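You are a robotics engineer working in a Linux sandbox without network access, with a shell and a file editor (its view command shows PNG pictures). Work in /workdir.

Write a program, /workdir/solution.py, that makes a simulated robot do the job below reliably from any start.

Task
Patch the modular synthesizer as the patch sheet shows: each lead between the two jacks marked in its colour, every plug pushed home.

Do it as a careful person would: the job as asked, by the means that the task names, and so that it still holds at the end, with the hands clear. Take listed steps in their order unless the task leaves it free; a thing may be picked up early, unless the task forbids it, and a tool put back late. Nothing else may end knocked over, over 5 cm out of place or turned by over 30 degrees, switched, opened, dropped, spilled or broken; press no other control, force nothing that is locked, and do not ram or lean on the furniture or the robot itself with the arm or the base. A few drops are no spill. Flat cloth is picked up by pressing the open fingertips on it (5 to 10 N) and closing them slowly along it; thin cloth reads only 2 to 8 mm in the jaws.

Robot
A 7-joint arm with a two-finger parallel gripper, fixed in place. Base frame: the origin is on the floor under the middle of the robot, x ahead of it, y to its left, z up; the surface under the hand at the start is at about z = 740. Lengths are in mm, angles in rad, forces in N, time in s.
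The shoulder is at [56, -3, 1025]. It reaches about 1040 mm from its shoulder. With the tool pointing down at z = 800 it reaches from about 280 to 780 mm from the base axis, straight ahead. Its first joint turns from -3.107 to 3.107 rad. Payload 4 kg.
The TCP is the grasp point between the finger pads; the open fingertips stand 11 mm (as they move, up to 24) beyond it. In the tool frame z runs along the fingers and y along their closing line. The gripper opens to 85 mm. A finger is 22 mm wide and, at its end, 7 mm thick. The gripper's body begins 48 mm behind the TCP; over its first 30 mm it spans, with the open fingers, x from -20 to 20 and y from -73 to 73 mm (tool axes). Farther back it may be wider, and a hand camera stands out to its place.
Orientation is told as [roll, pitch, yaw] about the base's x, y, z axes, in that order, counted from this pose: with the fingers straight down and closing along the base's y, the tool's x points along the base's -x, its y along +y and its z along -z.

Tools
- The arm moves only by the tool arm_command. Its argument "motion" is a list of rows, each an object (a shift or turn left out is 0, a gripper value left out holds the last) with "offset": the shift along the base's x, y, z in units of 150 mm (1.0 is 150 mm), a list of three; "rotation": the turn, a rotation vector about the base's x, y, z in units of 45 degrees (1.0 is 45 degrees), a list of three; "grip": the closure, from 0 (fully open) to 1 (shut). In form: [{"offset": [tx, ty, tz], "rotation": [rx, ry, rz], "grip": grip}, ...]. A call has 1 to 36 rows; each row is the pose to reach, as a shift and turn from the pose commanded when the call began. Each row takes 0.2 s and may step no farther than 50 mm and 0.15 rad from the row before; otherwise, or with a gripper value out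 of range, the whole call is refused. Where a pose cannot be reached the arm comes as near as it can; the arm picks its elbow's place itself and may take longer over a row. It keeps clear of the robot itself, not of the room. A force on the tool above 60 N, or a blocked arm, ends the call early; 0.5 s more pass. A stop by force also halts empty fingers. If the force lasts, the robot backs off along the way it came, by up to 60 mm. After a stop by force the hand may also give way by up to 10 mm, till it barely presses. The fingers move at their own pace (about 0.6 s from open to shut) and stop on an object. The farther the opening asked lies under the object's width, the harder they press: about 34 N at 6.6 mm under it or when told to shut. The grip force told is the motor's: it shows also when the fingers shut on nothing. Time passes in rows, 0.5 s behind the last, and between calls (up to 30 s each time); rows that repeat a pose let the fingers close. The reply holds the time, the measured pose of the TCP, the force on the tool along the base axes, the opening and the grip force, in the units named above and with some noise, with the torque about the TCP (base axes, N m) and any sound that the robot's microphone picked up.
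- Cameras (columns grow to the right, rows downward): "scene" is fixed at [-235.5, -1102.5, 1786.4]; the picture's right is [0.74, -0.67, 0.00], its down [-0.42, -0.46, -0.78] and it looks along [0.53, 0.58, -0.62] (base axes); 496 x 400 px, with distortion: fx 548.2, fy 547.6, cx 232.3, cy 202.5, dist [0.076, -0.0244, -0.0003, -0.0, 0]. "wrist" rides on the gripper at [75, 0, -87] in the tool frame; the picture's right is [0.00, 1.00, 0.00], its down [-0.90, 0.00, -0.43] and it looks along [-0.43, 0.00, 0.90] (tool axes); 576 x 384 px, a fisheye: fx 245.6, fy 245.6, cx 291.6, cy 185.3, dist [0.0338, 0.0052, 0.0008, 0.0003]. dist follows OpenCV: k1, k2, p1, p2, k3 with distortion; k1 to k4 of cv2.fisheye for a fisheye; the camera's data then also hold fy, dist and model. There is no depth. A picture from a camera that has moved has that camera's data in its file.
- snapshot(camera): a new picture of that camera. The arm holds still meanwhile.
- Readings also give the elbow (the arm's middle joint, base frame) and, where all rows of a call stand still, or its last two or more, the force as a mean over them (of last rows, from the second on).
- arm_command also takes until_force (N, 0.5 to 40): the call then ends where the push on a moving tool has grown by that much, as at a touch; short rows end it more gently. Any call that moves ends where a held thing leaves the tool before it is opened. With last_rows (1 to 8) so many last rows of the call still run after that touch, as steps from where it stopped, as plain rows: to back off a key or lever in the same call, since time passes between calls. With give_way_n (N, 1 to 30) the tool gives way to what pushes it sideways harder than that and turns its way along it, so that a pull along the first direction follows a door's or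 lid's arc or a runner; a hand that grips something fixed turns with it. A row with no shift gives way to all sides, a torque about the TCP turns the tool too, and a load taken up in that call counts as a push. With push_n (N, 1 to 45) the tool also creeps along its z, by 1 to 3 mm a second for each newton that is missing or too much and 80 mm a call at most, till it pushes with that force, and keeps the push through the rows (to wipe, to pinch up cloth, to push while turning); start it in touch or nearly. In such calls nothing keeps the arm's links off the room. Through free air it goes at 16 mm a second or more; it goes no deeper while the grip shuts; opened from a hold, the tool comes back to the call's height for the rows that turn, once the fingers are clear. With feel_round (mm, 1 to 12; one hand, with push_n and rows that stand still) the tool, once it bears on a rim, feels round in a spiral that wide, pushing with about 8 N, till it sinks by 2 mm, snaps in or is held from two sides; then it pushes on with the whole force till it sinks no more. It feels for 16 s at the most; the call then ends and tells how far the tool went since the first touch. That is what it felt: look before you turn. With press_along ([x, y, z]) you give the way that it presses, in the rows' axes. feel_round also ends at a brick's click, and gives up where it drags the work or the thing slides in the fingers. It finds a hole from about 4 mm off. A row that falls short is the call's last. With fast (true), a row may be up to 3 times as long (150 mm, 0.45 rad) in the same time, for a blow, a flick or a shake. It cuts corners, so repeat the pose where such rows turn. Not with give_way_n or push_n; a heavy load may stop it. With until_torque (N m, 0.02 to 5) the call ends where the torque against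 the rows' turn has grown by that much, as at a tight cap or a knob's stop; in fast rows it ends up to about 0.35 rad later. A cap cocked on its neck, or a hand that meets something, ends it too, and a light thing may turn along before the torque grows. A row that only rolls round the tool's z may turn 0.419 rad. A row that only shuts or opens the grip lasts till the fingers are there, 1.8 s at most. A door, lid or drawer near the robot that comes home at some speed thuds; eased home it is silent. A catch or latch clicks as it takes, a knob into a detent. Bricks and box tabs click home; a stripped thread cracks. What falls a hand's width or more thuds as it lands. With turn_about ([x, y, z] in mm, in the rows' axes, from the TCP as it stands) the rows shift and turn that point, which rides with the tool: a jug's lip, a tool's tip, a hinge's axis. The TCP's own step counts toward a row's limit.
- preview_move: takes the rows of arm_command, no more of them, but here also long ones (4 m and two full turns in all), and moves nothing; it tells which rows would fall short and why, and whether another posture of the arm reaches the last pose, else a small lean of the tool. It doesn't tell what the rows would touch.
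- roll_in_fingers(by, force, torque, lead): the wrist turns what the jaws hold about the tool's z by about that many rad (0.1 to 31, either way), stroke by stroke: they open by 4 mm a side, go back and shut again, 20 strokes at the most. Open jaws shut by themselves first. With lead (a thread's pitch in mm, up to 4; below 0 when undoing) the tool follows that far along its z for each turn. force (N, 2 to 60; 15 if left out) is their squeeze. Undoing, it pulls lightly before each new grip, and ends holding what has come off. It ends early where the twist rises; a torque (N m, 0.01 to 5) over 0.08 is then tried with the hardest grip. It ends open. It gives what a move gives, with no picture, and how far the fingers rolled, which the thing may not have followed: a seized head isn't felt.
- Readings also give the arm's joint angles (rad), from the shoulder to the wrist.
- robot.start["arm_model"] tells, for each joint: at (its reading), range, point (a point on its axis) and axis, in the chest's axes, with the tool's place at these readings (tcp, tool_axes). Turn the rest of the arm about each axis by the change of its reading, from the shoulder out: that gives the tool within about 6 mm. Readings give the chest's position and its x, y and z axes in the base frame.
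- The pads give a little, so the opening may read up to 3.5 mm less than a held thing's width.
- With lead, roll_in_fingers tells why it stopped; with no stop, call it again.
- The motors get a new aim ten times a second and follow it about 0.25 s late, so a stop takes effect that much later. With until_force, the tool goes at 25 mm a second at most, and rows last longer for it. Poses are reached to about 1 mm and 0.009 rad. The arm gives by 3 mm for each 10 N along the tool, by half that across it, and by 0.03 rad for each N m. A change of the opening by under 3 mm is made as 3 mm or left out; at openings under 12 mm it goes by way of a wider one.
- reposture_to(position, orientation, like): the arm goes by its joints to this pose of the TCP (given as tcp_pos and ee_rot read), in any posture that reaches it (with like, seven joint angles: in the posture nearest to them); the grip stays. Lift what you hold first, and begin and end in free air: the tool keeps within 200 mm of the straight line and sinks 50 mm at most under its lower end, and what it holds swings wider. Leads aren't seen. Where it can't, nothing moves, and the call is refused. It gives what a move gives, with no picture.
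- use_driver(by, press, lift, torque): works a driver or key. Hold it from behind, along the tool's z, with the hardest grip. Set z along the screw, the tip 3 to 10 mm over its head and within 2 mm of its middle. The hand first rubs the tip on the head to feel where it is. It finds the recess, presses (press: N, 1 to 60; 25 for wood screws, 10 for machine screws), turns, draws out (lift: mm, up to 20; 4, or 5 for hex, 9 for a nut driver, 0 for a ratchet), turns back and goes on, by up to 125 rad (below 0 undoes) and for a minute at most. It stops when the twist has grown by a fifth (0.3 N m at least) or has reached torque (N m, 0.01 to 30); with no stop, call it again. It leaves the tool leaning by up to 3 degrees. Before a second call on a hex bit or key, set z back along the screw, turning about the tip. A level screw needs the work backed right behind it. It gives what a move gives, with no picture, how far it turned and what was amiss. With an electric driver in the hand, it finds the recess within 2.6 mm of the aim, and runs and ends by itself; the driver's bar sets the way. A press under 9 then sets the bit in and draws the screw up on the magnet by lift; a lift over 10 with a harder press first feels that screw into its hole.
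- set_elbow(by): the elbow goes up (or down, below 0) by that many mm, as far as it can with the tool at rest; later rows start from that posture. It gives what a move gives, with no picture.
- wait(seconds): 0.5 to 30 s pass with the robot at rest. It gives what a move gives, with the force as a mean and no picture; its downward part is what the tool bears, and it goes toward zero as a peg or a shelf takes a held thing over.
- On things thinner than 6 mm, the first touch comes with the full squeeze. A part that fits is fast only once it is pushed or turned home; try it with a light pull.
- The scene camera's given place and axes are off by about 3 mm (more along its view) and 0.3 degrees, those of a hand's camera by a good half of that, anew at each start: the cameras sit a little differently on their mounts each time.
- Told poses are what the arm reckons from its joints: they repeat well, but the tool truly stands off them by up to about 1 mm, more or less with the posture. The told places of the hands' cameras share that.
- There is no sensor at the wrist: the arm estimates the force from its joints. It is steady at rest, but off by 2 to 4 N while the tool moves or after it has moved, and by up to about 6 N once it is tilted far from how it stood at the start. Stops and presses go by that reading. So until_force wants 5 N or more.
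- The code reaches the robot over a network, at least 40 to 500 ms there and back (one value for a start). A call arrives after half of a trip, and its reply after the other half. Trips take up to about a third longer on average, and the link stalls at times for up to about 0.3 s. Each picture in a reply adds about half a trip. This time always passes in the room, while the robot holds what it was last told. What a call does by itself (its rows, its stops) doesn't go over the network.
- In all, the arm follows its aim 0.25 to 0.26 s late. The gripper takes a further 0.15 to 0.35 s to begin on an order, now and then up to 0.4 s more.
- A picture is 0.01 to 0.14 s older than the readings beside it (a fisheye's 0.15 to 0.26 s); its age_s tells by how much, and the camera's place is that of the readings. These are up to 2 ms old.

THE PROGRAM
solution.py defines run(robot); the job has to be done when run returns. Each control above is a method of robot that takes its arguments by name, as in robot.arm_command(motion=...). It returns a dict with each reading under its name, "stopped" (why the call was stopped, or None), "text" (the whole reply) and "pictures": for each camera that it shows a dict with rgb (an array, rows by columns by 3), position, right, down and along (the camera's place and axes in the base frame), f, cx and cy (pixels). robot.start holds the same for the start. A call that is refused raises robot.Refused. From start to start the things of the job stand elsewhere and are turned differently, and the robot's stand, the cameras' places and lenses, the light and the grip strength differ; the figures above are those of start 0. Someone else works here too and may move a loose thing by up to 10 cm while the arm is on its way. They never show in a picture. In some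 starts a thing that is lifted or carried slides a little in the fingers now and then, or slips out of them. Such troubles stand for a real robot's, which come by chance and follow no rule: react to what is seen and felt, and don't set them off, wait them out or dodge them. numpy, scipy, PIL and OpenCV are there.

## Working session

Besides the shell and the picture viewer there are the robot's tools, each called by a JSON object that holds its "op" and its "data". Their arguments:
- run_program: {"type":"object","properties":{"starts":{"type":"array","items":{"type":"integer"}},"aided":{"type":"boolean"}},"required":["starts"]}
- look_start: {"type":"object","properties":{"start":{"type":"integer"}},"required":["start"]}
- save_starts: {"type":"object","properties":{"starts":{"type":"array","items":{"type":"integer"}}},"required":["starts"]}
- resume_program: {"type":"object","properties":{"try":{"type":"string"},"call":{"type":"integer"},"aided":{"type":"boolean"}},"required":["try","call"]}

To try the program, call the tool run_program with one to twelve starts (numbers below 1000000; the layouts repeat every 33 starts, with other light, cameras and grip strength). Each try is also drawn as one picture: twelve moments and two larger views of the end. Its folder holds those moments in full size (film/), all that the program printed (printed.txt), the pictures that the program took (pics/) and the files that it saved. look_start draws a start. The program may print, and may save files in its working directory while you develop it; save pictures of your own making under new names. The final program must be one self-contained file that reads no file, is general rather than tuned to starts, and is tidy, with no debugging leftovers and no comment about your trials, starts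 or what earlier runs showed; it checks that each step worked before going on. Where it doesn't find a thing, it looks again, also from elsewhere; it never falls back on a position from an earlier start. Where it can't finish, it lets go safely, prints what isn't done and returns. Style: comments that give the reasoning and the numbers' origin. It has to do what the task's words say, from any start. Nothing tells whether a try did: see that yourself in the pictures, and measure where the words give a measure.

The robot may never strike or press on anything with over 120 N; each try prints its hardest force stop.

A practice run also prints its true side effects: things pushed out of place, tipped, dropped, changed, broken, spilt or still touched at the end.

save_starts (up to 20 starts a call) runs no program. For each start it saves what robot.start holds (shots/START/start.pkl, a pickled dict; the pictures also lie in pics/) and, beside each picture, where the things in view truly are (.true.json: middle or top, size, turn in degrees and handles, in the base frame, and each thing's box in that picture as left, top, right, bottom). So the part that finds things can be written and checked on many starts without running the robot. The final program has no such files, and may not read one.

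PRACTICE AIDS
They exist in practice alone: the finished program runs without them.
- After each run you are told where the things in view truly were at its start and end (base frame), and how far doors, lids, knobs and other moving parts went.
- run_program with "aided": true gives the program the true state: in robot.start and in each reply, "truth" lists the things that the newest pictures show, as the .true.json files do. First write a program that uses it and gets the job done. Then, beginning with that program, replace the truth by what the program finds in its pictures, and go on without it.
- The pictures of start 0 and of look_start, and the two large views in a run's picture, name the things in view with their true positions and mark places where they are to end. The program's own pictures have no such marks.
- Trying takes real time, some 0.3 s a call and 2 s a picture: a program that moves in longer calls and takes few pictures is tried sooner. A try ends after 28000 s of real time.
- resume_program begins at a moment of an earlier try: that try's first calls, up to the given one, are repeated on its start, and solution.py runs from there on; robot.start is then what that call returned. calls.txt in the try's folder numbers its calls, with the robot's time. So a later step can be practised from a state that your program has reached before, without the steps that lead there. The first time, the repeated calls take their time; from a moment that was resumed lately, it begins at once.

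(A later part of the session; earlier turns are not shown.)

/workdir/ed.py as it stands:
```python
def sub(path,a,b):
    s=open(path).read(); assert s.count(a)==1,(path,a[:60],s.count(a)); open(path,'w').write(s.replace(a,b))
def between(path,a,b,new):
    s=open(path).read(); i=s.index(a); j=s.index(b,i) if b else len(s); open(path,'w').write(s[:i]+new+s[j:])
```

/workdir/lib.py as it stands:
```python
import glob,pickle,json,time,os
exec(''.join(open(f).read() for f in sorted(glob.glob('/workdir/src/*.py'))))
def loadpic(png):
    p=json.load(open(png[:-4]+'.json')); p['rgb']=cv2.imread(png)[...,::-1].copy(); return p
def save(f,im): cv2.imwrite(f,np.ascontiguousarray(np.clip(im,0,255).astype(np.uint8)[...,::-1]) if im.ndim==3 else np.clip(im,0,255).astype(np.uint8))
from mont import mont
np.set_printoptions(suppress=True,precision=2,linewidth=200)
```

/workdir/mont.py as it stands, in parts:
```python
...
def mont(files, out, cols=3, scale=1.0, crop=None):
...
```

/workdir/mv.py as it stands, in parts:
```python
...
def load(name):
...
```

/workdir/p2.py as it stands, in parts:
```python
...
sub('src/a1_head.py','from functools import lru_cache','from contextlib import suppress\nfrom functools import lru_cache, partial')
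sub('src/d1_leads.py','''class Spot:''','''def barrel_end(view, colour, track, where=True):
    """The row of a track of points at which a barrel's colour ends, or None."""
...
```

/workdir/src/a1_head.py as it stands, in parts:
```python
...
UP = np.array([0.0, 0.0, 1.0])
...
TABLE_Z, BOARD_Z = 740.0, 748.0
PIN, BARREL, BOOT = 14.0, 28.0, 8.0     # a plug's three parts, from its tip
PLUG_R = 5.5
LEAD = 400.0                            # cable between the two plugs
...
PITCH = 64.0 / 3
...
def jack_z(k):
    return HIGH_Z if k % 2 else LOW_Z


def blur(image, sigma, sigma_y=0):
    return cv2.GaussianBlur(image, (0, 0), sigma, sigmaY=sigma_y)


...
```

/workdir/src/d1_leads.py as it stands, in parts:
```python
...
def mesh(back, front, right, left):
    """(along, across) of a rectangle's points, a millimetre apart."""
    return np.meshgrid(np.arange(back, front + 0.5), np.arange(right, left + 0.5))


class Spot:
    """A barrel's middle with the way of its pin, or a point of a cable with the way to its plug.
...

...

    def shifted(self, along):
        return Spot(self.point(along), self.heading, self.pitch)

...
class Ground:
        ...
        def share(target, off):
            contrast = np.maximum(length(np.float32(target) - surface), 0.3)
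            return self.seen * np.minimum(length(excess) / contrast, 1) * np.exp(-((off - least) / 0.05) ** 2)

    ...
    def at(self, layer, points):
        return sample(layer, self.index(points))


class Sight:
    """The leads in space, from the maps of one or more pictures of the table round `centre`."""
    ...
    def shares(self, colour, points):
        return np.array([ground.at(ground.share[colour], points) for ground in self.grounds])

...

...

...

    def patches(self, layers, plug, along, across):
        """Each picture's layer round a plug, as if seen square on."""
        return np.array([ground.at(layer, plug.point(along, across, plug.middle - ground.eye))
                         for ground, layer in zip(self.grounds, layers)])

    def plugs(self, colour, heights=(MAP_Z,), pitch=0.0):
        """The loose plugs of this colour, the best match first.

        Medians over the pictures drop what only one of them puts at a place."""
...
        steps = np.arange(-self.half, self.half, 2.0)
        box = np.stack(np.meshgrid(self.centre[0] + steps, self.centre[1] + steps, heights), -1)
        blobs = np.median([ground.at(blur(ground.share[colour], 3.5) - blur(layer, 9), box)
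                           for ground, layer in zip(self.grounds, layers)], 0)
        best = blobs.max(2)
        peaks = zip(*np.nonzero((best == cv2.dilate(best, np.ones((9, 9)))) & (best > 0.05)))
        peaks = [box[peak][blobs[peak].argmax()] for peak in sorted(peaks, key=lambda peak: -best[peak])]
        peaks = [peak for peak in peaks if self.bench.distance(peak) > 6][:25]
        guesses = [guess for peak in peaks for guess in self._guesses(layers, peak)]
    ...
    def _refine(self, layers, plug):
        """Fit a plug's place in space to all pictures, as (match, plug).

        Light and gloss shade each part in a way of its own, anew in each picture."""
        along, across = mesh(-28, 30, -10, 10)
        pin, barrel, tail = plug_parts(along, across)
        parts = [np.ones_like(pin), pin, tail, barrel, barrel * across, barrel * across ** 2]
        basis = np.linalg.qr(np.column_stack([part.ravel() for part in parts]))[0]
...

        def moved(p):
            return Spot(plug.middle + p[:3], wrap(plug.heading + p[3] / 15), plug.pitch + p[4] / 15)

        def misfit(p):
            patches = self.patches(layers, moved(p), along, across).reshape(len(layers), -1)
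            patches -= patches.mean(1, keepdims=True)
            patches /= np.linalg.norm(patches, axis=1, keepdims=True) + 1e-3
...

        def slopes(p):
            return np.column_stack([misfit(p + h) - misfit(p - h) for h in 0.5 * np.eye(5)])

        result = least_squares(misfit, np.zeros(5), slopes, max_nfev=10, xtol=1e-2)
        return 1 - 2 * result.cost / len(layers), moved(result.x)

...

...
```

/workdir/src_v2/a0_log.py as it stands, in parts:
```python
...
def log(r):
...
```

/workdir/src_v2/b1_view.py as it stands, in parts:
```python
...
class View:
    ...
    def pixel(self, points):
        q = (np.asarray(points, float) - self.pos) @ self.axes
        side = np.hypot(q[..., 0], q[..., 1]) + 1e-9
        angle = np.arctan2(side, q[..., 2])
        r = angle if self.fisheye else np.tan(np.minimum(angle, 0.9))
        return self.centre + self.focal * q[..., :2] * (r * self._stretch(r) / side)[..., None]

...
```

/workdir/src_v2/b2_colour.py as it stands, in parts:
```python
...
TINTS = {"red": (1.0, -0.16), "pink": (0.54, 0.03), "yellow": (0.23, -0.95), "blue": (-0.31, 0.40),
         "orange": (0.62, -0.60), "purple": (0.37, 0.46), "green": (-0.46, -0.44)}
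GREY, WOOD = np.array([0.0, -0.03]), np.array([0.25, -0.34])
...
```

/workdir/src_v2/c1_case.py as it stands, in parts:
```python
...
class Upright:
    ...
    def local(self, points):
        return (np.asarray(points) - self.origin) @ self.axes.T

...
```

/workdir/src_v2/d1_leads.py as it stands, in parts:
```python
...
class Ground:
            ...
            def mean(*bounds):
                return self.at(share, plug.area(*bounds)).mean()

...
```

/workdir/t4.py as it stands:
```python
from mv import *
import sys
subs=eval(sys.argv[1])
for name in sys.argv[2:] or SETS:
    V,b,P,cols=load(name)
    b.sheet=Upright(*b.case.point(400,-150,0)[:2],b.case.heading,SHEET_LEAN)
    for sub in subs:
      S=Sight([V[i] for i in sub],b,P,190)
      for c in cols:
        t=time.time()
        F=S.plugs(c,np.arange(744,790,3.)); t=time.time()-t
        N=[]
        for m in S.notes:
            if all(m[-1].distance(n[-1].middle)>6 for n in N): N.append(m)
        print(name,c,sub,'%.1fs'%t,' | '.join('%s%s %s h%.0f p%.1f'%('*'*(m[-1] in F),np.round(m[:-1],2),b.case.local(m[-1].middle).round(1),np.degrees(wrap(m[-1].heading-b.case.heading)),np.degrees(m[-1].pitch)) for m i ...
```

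```bash
cd /workdir && python3 - <<'EOF'
from ed import sub,between
f='src/d1_leads.py'
sub(f,'''        layers = [ground.share[colour] - ground.metal for ground in self.grounds]
''','''        # A thin lead of a cool colour blurs with wood into the grey of a pin.
        warm = (TINTS[colour] - WOOD) @ (GREY - WOOD) < 0
        layers = [ground.share[colour] - warm * ground.metal for ground in self.grounds]
''')
sub(f,'''    def patches(self''','''    def on_board(self, points):
        """The share of these points that lie over a board."""
        points = np.array(points) * [1, 1, 0] + BOARD_Z * UP
        return np.median([ground.at(ground.board, points).mean() for ground in self.grounds])

    def level(self, spot):
        return BOARD_Z if self.on_board(spot.point(*mesh(-5, 5, -2, 2))) > 0.5 else TABLE_Z

    def cluttered(self, points, top, colours):
        """Whether a lead of these colours passes through the space from the points up to `top`."""
        space = points + np.arange(0, max(top - points[..., 2].min(), 1), 2)[:, None, None, None] * UP
        return any((self.shares(colour, space).min(0) > 0.45).sum() > 8 for colour in colours)

    def patches(self''')
sub(f,'''    def shifted(self, along):''','''    def underside(self):
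        """Height of a barrel's lowest point."""
        return self.middle[2] - PLUG_R * np.cos(self.pitch) - BARREL / 2 * abs(np.sin(self.pitch))

    def shifted(self, along):''')
sub(f,'''            # The last two terms hold height and pitch where the pictures do not tell them.
            return np.append(patches - patches @ basis @ basis.T, 0.01 * p[[2, 4]])
''','''            # A plug tends to rest on the surface, and cannot sink into it.
            afloat = moved(p).underside() - level
            return np.append(patches - patches @ basis @ basis.T, [0.01 * np.tanh(afloat / 6) * 6, 0.08 * min(afloat + 2, 0), 0.01 * p[4]])
''')
sub(f,'''        basis = np.linalg.qr(np.column_stack([part.ravel() for part in parts]))[0]
''','''        basis = np.linalg.qr(np.column_stack([part.ravel() for part in parts]))[0]
        level = self.level(plug)
''')
s=open(f).read().rstrip('\n')+'''

    def cable(self, colour, plug, length):
        """The plug's cable as far as it shows, a spot every 5 mm.

        The 150 most promising ways are followed at once, so that a hidden
        stretch or a crossing does not lead the search astray."""
        turns = np.array([0j] + [size * np.exp(0.25j * np.pi * i) for size in (0.12, 0.3, 0.55) for i in range(8)])
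        start = plug.point(-BARREL / 2 - BOOT) + np.array(list(product((-2, 0, 2), repeat=3)))
        paths, ways, scores = start[:, None], np.tile(-plug.axis, (len(start), 1)), np.zeros(len(start))
        for _ in range(int(length / 5)):
            left = np.cross(UP, ways)
            left /= np.linalg.norm(left, axis=1, keepdims=True) + 1e-6
            ways = ways[:, None] + turns.real[:, None] * left[:, None] + turns.imag[:, None] * np.cross(ways, left)[:, None]
            ways /= np.linalg.norm(ways, axis=2, keepdims=True)
            ends = paths[:, -1:] + 5 * ways
            seen = np.sqrt(self.shares(colour, [ends, ends - 2.5 * ways]).clip(0, 0.7)).mean((0, 1))
            scores = (scores[:, None] + seen - 0.6 * abs(turns) ** 2 - (ends[..., 2] < TABLE_Z - 2)).ravel()
            ends, ways, best = ends.reshape(-1, 3), ways.reshape(-1, 3), np.argsort(-scores)[:1000]
            cells = np.column_stack([ends[best] / 1.5, 4 * ways[best]]).round()
            best = best[np.sort(np.unique(cells, axis=0, return_index=True)[1])[:150]]
            paths = np.concatenate([paths[best // len(turns)], ends[best, None]], 1)
            ways, scores = ways[best], scores[best]
        path = paths[0]
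        shown = np.median(self.shares(colour, path), 0) > 0.25
        path = path[:max(np.argmax(np.cumsum(shown - 0.6)) + 1, 2)]
        back = -np.gradient(blur(path, 1e-3, 1.2), axis=0)
        return [Spot(point, np.arctan2(way[1], way[0]), -np.arctan2(way[2], np.hypot(*way[:2])))
                for point, way in zip(path, back)]


'''
open(f,'w').write(s)
EOF
python3 t4.py '((4,5,6),(1,2,6))' board64 board45 bright left35 thicket 2>&1 | sed 's/  */ /g; s/\[ /[/g; s/ \]/]/g; s/\b0\./\./g' | cut -d'|' -f1,2
cat > t6.py <<'EOF'
from mv import *
L=[]
for name,jobs in (('thicket',[('orange',3),('blue',2),('purple',5),('green',6)]),('near',[('green',6)]),('pitch',[('purple',5)])):
    V,b,P,cols=load(name)
    S=Sight([V[i] for i in (1,2,6)],b,P if name!='pitch' else b.case.point(150,100,0),190)
    ims=[cv2.resize(V[i].rgb[...,::-1].astype(np.uint8),None,fx=2,fy=2,interpolation=cv2.INTER_CUBIC) for i in (0,5)]
    for c,k in jobs:
        t=time.time(); path=S.cable(c,Spot(b.case.point(k*PITCH,BARREL/2,jack_z(k)),b.case.heading),LEAD+30); t=time.time()-t
        pts=np.array([s.middle for s in path]); print(name,c,len(path),'%.1fs'%t,b.case.local(pts[::8]).round().astype(int).tolist(),b.case.local(pts[-1]).round())
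        for im,i in zip(ims,(0,5)):
            for p in V[i].pixel(pts): cv2.circle(im,tuple((2*p+.5).round().astype(int)),1,(255,255,255),-1)
    L+=[im[:420,280:880] for im in ims]
mont(L,'v/a.png',2,1)
EOF
python3 t6.py
```

```text
board64 blue (4, 5, 6) 1.6s *[.99 .61 .17 9.24 2.91 -.13] [325.4 -59.1 752.9] h-3 p-3.0 | *[.99 .62 .05 9.02 3.03 -.1] [295.4 -59.9 753.1] h-3 p-2.7 
board64 purple (4, 5, 6) 1.7s *[.99 .67 .13 9.65 2.85 -.05] [353.4 -57.6 752.6] h-3 p-3.0 | *[.98 .67 .12 9.75 2.89 -.08] [383.4 -56. 752.3] h-3 p-3.0 
board64 orange (4, 5, 6) 1.7s *[.94 .68 .03 7.18 2.45 .39] [441.5 -53.1 751.2] h-3 p-3.2 | *[.94 .6 -.01 6.9 2.63 .3] [411.3 -54.6 751.6] h-3 p-4.5 
board64 blue (1, 2, 6) 1.8s *[.99 .63 .27 9.31 2.8 -.17] [325.2 -58.9 752.8] h-3 p-2.4 | *[.99 .63 .16 9.15 2.84 -.15] [295.2 -59.8 752.7] h-3 p-2.0 
board64 purple (1, 2, 6) 2.1s *[.99 .69 .15 9.78 2.79 -.01] [383.1 -55.8 752.5] h-3 p-2.6 | *[.99 .73 .14 9.57 2.59 -.03] [353.2 -57.4 752.5] h-3 p-1.6 
board64 orange (1, 2, 6) 2.1s *[.96 .71 -.01 7. 2.19 .48] [411.1 -54.4 751.8] h-3 p-2.9 | *[.96 .67 .09 7.3 2.49 .52] [441.1 -52.8 751.6] h-4 p-2.4 
board45 orange (4, 5, 6) 2.3s *[.93 .54 .02 5.45 2.57 .28] [437.7 -47.9 755.8] h-6 p-1.1 | *[.91 .56 .03 4.73 1.97 .27] [407.2 -50.6 754.5] h-5 p0.7 
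board45 orange (1, 2, 6) 2.0s *[.93 .56 .1 5.6 2.36 .46] [437.8 -47.7 754.7] h-6 p-.9 | *[.92 .58 .08 4.79 1.95 .39] [407.7 -50. 754.9] h-6 p-1.2 
bright orange (4, 5, 6) 1.8s *[.86 .53 .17 3.13 1.43 .44] [417.7 -35. 754.] h5 p-3.5 | [.85 .53 .86 2.98 1.17 -.41] [425.7 79. 751.1] h-179 p-1.3 
bright orange (1, 2, 6) 1.8s *[.9 .53 .12 3.13 1.41 .51] [418. -35.3 753.2] h5 p-3.6 | [.89 .54 .92 3.05 1.22 -.52] [387.7 64. 749.6] h-5 p-.4 
left35 red (4, 5, 6) 1.7s *[.98 .7 . 9.16 2.97 .36] [-229.4 -26.3 755.3] h-3 p-3.3 | *[.98 .64 -.03 8.76 3.03 .35] [-259.1 -28.3 755.2] h-4 p-2.7 
left35 yellow (4, 5, 6) 1.8s *[.95 .55 -.01 6.41 2.04 .36] [-316.7 -31.7 754.9] h-4 p-2.4 | *[.95 .65 -.02 6.9 1.96 .3] [-286.9 -30. 755.] h-4 p-3.2 
left35 pink (4, 5, 6) 1.6s *[.94 .71 .11 8.87 2.34 .04] [-344.1 -33.5 756.1] h-4 p-3.3 | *[.92 .73 .09 6.21 1.74 .01] [-373.6 -35.5 756.8] h-5 p-5.7 
left35 red (1, 2, 6) 1.9s *[.97 .67 . 8.99 2.99 .41] [-228.4 -25.9 752.5] h-3 p-1.8 | *[.97 .69 -.02 8.5 2.73 .56] [-258.4 -27.7 752.2] h-4 p-2.8 
left35 yellow (1, 2, 6) 1.8s *[.94 .67 -.01 6.79 1.92 .57] [-316.5 -31.1 752.] h-4 p-2.3 | *[.93 .7 -.02 6.81 1.79 .59] [-286.4 -29.4 751.9] h-4 p-2.5 
left35 pink (1, 2, 6) 1.4s *[.91 .72 .1 8.26 1.97 .05] [-345.6 -33.2 750.5] h-1 p1.8 | *[.87 .71 .09 6.65 1.74 -.01] [-376.1 -34.9 750.2] h0 p0.8 
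thicket orange (4, 5, 6) 2.1s *[.82 .7 .05 6.65 1.93 -.08] [-20. 44.8 757.] h25 p16.2 | [.76 .67 .07 5.23 1.55 -.09] [-16. 52.4 766.7] h26 p9.3 
thicket orange (1, 2, 6) 2.1s [.66 .68 .29 4.19 1.18 .09] [-15.8 49.5 762.3] h23 p14.8 | [.44 .73 .82 3.71 1.11 -.] [95. 158.2 767.1] h-136 p0.2 
thicket orange 68 0.3s [[63, 35, 842], [63, 71, 828], [64, 102, 803], [66, 133, 777], [72, 164, 753], [100, 183, 746], [96, 158, 771], [69, 132, 785], [38, 108, 785]] [ 28.  99. 791.]
thicket blue 15 0.3s [[43, 33, 808], [37, 70, 795]] [ 29.  92. 777.]
thicket purple 53 0.3s [[107, 33, 842], [103, 69, 826], [90, 98, 802], [74, 124, 776], [59, 153, 753], [74, 179, 738], [82, 155, 755]] [ 72. 144. 768.]
thicket green 61 0.4s [[127, 37, 808], [126, 75, 795], [115, 110, 780], [113, 140, 756], [126, 168, 739], [132, 202, 739], [104, 190, 746], [105, 180, 783]] [105. 171. 801.]
near green 87 0.4s [[126, 34, 808], [130, 73, 800], [140, 108, 784], [153, 143, 769], [173, 174, 755], [178, 208, 743], [145, 196, 741], [118, 166, 741], [103, 129, 741], [92, 91, 740], [82, 52, 742]] [ 73.  24. 743.]
pitch purple 87 0.4s [[106, 39, 842], [105, 77, 832], [100, 110, 810], [86, 140, 788], [66, 169, 768], [70, 199, 751], [107, 192, 756], [142, 174, 760], [177, 154, 758], [214, 139, 760], [252, 129, 755]] [281. 123. 749.]
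```

View /workdir/v/a.png

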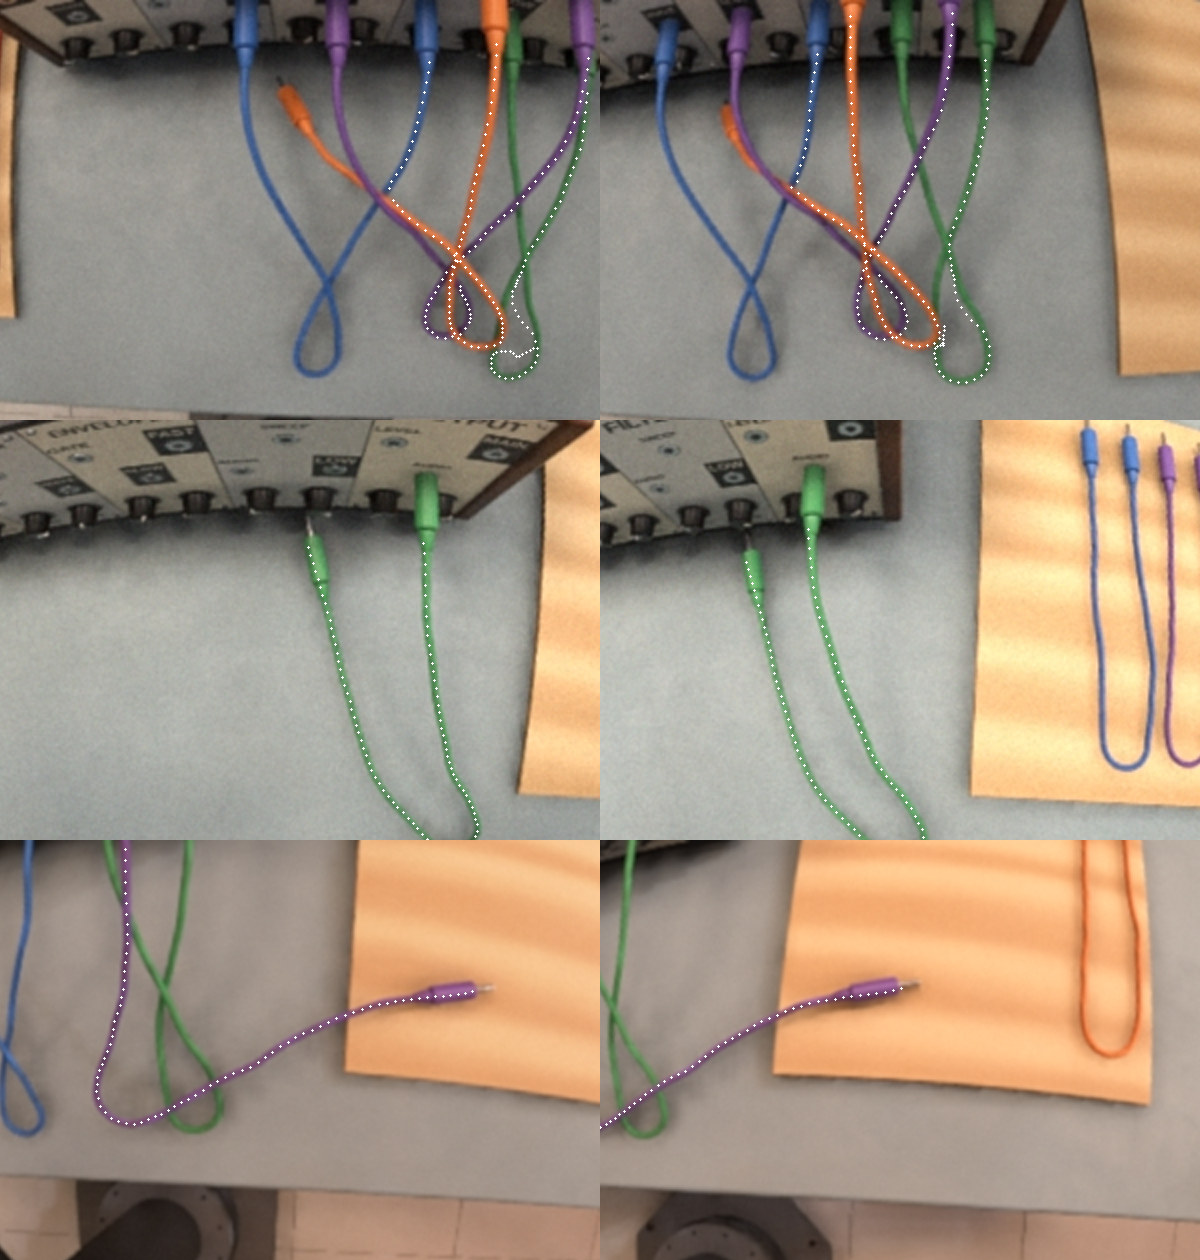

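```bash
cd /workdir && python3 - <<'EOF'
from ed import sub,between
f='src/d1_leads.py'
sub(f,'''            seen = np.sqrt(self.shares(colour, [ends, ends - 2.5 * ways]).clip(0, 0.7)).mean((0, 1))
            scores = (scores[:, None] + seen - 0.6 * abs(turns) ** 2 - (ends[..., 2] < TABLE_Z - 2)).ravel()
''','''            seen = np.mean([ground.at(layer, [ends, ends - 2.5 * ways]) for ground, layer in zip(self.grounds, layers)], (0, 1))
            scores = (scores[:, None] + seen - BEND * abs(turns) ** 2 - 3 * (ends[..., 2] < TABLE_Z - 2)).ravel()
''')
sub(f,'''        turns = np.array([0j]''','''        # Where another lead shows, this one may lie under it.
        layers = [np.log(np.clip(np.maximum(ground.share[colour], HID * blur(np.minimum(sum(ground.share.values()), 0.7), 1.5)), 0.06, 0.7) / 0.06)
                  for ground in self.grounds]
        turns = np.array([0j]''')
open(f,'a').write('HID, BEND = 0.4, 1.5\n')
EOF
cat > t7.py <<'EOF'
from mv import *
import lib
D=[]
for name,jobs in (('thicket',[('orange',3,None),('blue',2,-2),('blue',-2,2),('purple',5,0),('purple',0,5),('green',6,4),('green',4,6)]),('arch35',[('blue',2,-2),('purple',5,0),('purple',0,5),('green',6,4),('green',4,6)])):
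    V,b,P,cols=load(name)
    for sub in ((1,2,6),(4,5,6)):
        S=Sight([V[i] for i in sub],b,P,190)
        D+=[(S,b,c,k,b.case.point(k2*PITCH,BARREL+BOOT,jack_z(k2)) if k2 is not None else b.case.point(-12,62,765)) for c,k,k2 in jobs]
for hid,bend in ((0,1.5),(.3,1.5),(.4,1.5),(.55,1.5),(.4,3),(.55,3)):
    lib.HID,lib.BEND=hid,bend
    r=[]
    for S,b,c,k,end in D:
        path=S.cable(c,Spot(b.case.point(k*PITCH,BARREL/2,jack_z(k)),b.case.heading),LEAD)
        r.append((len(path),int(np.linalg.norm(path[-1].middle-end))))
    print(hid,bend,sum(d<25 for _,d in r),len(r),r)
EOF
python3 t7.py
```

```text
0 1.5 7 24 [(69, 61), (75, 113), (69, 78), (54, 132), (53, 131), (51, 161), (81, 73), (81, 107), (81, 105), (81, 96), (25, 119), (81, 111), (69, 66), (71, 130), (31, 105), (81, 4), (81, 4), (81, 3), (81, 43), (81, 103), (81, 9), (81, 8), (81, 4), (81, 2)]
0.3 1.5 17 24 [(81, 5), (81, 5), (81, 4), (81, 5), (81, 114), (81, 4), (48, 164), (67, 61), (81, 4), (81, 5), (81, 111), (81, 112), (51, 158), (48, 164), (81, 6), (81, 4), (81, 4), (81, 1), (81, 3), (81, 7), (81, 7), (81, 8), (81, 5), (81, 1)]
0.4 1.5 19 24 [(81, 7), (81, 6), (81, 4), (81, 5), (81, 114), (81, 4), (81, 4), (67, 61), (81, 4), (81, 5), (81, 4), (81, 114), (50, 161), (48, 164), (81, 3), (81, 4), (81, 6), (81, 1), (81, 2), (81, 3), (81, 10), (81, 2), (81, 1), (81, 2)]
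0.55 1.5 17 24 [(81, 7), (81, 6), (81, 4), (81, 5), (81, 114), (81, 4), (81, 4), (67, 61), (81, 4), (81, 6), (81, 5), (81, 113), (75, 54), (74, 35), (81, 2), (81, 4), (81, 4), (81, 2), (81, 44), (81, 4), (81, 8), (81, 7), (81, 1), (81, 44)]
0.4 3 15 24 [(44, 175), (81, 3), (81, 6), (81, 3), (81, 115), (81, 5), (81, 3), (67, 61), (81, 4), (81, 4), (41, 176), (81, 115), (81, 63), (74, 37), (81, 2), (43, 146), (81, 5), (81, 41), (81, 1), (81, 5), (81, 9), (81, 8), (81, 5), (81, 3)]
0.55 3 14 24 [(44, 174), (81, 5), (81, 7), (41, 177), (38, 170), (81, 4), (81, 4), (44, 167), (81, 4), (81, 5), (41, 176), (38, 170), (71, 66), (75, 34), (81, 2), (81, 111), (81, 110), (81, 2), (81, 4), (81, 5), (81, 8), (81, 3), (81, 4), (81, 2)]
```

```bash
cd /workdir && cat src/d1_leads.py | sed -n '108,260p'
```

```text
            wood = cv2.morphologyEx(wood, step, disc(size))
        self.board = np.zeros_like(weight)
        for outline in cv2.findContours(wood, cv2.RETR_EXTERNAL, cv2.CHAIN_APPROX_SIMPLE)[0]:
            if cv2.contourArea(outline) > 1500:
                cv2.fillConvexPoly(self.board, cv2.convexHull(outline), 1)

    def index(self, points):
        """Where the lines of sight through these points meet the map."""
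        sight = np.asarray(points) - self.eye
        scale = (MAP_Z - self.eye[2]) / np.minimum(sight[..., 2:], -15)
        return self.eye[:2] - self.corner + scale * sight[..., :2]

    def at(self, layer, points):
        return sample(layer, self.index(points))


class Sight:
    """The leads in space, from the maps of one or more pictures of the table round `centre`."""

    def __init__(self, views, bench, centre, half):
        self.bench, self.centre, self.half = bench, centre, half
        self.grounds = [Ground(view, centre, half + 70, bench.solids()) for view in views]

    def shares(self, colour, points):
        return np.array([ground.at(ground.share[colour], points) for ground in self.grounds])

    def on_board(self, points):
        """The share of these points that lie over a board."""
        points = np.array(points) * [1, 1, 0] + BOARD_Z * UP
        return np.median([ground.at(ground.board, points).mean() for ground in self.grounds])

    def level(self, spot):
        return BOARD_Z if self.on_board(spot.point(*mesh(-5, 5, -2, 2))) > 0.5 else TABLE_Z

    def cluttered(self, points, top, colours):
        """Whether a lead of these colours passes through the space from the points up to `top`."""
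        space = points + np.arange(0, max(top - points[..., 2].min(), 1), 2)[:, None, None, None] * UP
        return any((self.shares(colour, space).min(0) > 0.45).sum() > 8 for colour in colours)

    def patches(self, layers, plug, along, across):
        """Each picture's layer round a plug, as if seen square on."""
        return np.array([ground.at(layer, plug.point(along, across, plug.middle - ground.eye))
                         for ground, layer in zip(self.grounds, layers)])

    def plugs(self, colour, heights=(MAP_Z,), pitch=0.0):
        """The loose plugs of this colour, the best match first.

        Medians over the pictures drop what only one of them puts at a place."""
        # A thin lead of a cool colour blurs with wood into the grey of a pin.
        warm = (TINTS[colour] - WOOD) @ (GREY - WOOD) < 0
        layers = [ground.share[colour] - warm * ground.metal for ground in self.grounds]
        steps = np.arange(-self.half, self.half, 2.0)
        box = np.stack(np.meshgrid(self.centre[0] + steps, self.centre[1] + steps, heights), -1)
        blobs = np.median([ground.at(blur(ground.share[colour], 3.5) - blur(layer, 9), box)
                           for ground, layer in zip(self.grounds, layers)], 0)
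        best = blobs.max(2)
        peaks = zip(*np.nonzero((best == cv2.dilate(best, np.ones((9, 9)))) & (best > 0.05)))
        peaks = [box[peak][blobs[peak].argmax()] for peak in sorted(peaks, key=lambda peak: -best[peak])]
        peaks = [peak for peak in peaks if self.bench.distance(peak) > 6][:25]
        guesses = [guess for peak in peaks for guess in self._guesses(layers, peak)]
        fits, tried = [], []
        self.notes = []
        for _, guess in sorted(guesses, key=lambda guess: -guess[0]):
            guess = Spot(guess.middle, guess.heading, pitch)
            new = all(np.linalg.norm(guess.point(20) - other.point(20)) > 3 for other in tried)
            if new and len(tried) < 8 and self._shows_plug(layers, guess, 0.6):
                tried.append(guess)
                fits.append(self._refine(layers, guess))
        found = []
        for match, plug in sorted(fits, key=lambda fit: -fit[0]):
            ok = self._shows_plug(layers, plug, 1.0)
            self.notes.append((match, *self.last, plug))
            if match > 0.7 and ok and all(plug.distance(other.middle) > 12 for other in found):
                found.append(plug)
        return found

    def _shows_plug(self, layers, plug, strictness):
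        """A bent cable matches nearly as well. Only at a plug does the colour end,
        and grow wider than a cable or carry a pin."""
        def fused(along, across):
            return np.median(self.patches(layers, plug, along, across), 0)

        turn = np.linspace(-2, 2, 25)
        beyond = fused(BARREL / 2 + 11 * np.cos(turn), 11 * np.sin(turn)).max()
        tail = fused(*mesh(-36, -24, -7, 7)).clip(0)
        depth, width = np.median(tail.max(0)), np.median(tail.sum(0))
        barrel = np.percentile(fused(*mesh(-11, 11, -7, 7)).clip(0).sum(0), 25)
        front = fused(*mesh(17, 25, -6, 6)).mean(1)
        pin = front[[0, 1, -2, -1]].mean() - front[5:8].mean()
        self.last = (depth, beyond / (depth + 1e-3), barrel, barrel / (width + 1e-3), pin)
        return (depth > 0.25 * strictness and beyond * strictness < 0.6 * depth
                and (barrel > 1.3 * strictness * width or pin > 0.25 * strictness))

    def _guesses(self, layers, near):
        """The level plugs that match best near a point, as (correlation, plug): one by its
        barrel, and one by its pin and tail, since gloss can make a barrel look like wood."""
        pin, barrel, tail = plug_parts(*mesh(-28, 30, -10, 10))
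        around = Spot(near, 0).point(*mesh(-60, 60, -60, 60))
        fused = np.median([ground.at(layer, around) for ground, layer in zip(self.grounds, layers)], 0)
        headings = range(0, 360, 10)
        # Room for a shift of 12 mm back, 22 mm ahead and 6 mm aside.
        turned = [cv2.warpAffine(fused, cv2.getRotationMatrix2D((60, 60), degrees, 1), (121, 121))[44:77, 20:113]
                  for degrees in headings]
        for shape in (barrel + tail, 0.3 * barrel + tail - pin):
            scores = np.array([cv2.matchTemplate(patch, np.float32(shape), cv2.TM_CCOEFF_NORMED) for patch in turned])
            turn, row, col = np.unravel_index(scores.argmax(), scores.shape)
            heading = rad(headings[turn])
            yield scores.max(), Spot(Spot(near, heading).point(col - 12.0, row - 6.0), heading)

    def _refine(self, layers, plug):
        """Fit a plug's place in space to all pictures, as (match, plug).

        Light and gloss shade each part in a way of its own, anew in each picture."""
        along, across = mesh(-28, 30, -10, 10)
        pin, barrel, tail = plug_parts(along, across)
        parts = [np.ones_like(pin), pin, tail, barrel, barrel * across, barrel * across ** 2]
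        basis = np.linalg.qr(np.column_stack([part.ravel() for part in parts]))[0]
        level = self.level(plug)

        def moved(p):
            return Spot(plug.middle + p[:3], wrap(plug.heading + p[3] / 15), plug.pitch + p[4] / 15)

        def misfit(p):
            patches = self.patches(layers, moved(p), along, across).reshape(len(layers), -1)
            patches -= patches.mean(1, keepdims=True)
            patches /= np.linalg.norm(patches, axis=1, keepdims=True) + 1e-3
            # A plug tends to rest on the surface, and cannot sink into it.
            afloat = moved(p).underside() - level
            return np.append(patches - patches @ basis @ basis.T, [0.01 * np.tanh(afloat / 6) * 6, 0.08 * min(afloat + 2, 0), 0.01 * p[4]])

        def slopes(p):
            return np.column_stack([misfit(p + h) - misfit(p - h) for h in 0.5 * np.eye(5)])

        result = least_squares(misfit, np.zeros(5), slopes, max_nfev=10, xtol=1e-2)
        return 1 - 2 * result.cost / len(layers), moved(result.x)

    def cable(self, colour, plug, length):
        """The plug's cable as far as it shows, a spot every 5 mm.

        The 150 most promising ways are followed at once, so that a hidden
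        stretch or a crossing does not lead the search astray."""
        # Where another lead shows, this one may lie under it.
        layers = [np.log(np.clip(np.maximum(ground.share[colour], HID * blur(np.minimum(sum(ground.share.values()), 0.7), 1.5)), 0.06, 0.7) / 0.06)
                  for ground in self.grounds]
        turns = np.array([0j] + [size * np.exp(0.25j * np.pi * i) for size in (0.12, 0.3, 0.55) for i in range(8)])
        start = plug.point(-BARREL / 2 - BOOT) + np.array(list(product((-2, 0, 2), repeat=3)))
        paths, ways, scores = start[:, None], np.tile(-plug.axis, (len(start), 1)), np.zeros(len(start))
        for _ in range(int(length / 5)):
            left = np.cross(UP, ways)
            left /= np.linalg.norm(left, axis=1, keepdims=True) + 1e-6
            ways = ways[:, None] + turns.real[:, None] * left[:, None] + turns.imag[:, None] * np.cross(ways, left)[:, None]
            ways /= np.linalg.norm(ways, axis=2, keepdims=True)
            ends = paths[:, -1:] + 5 * ways
```

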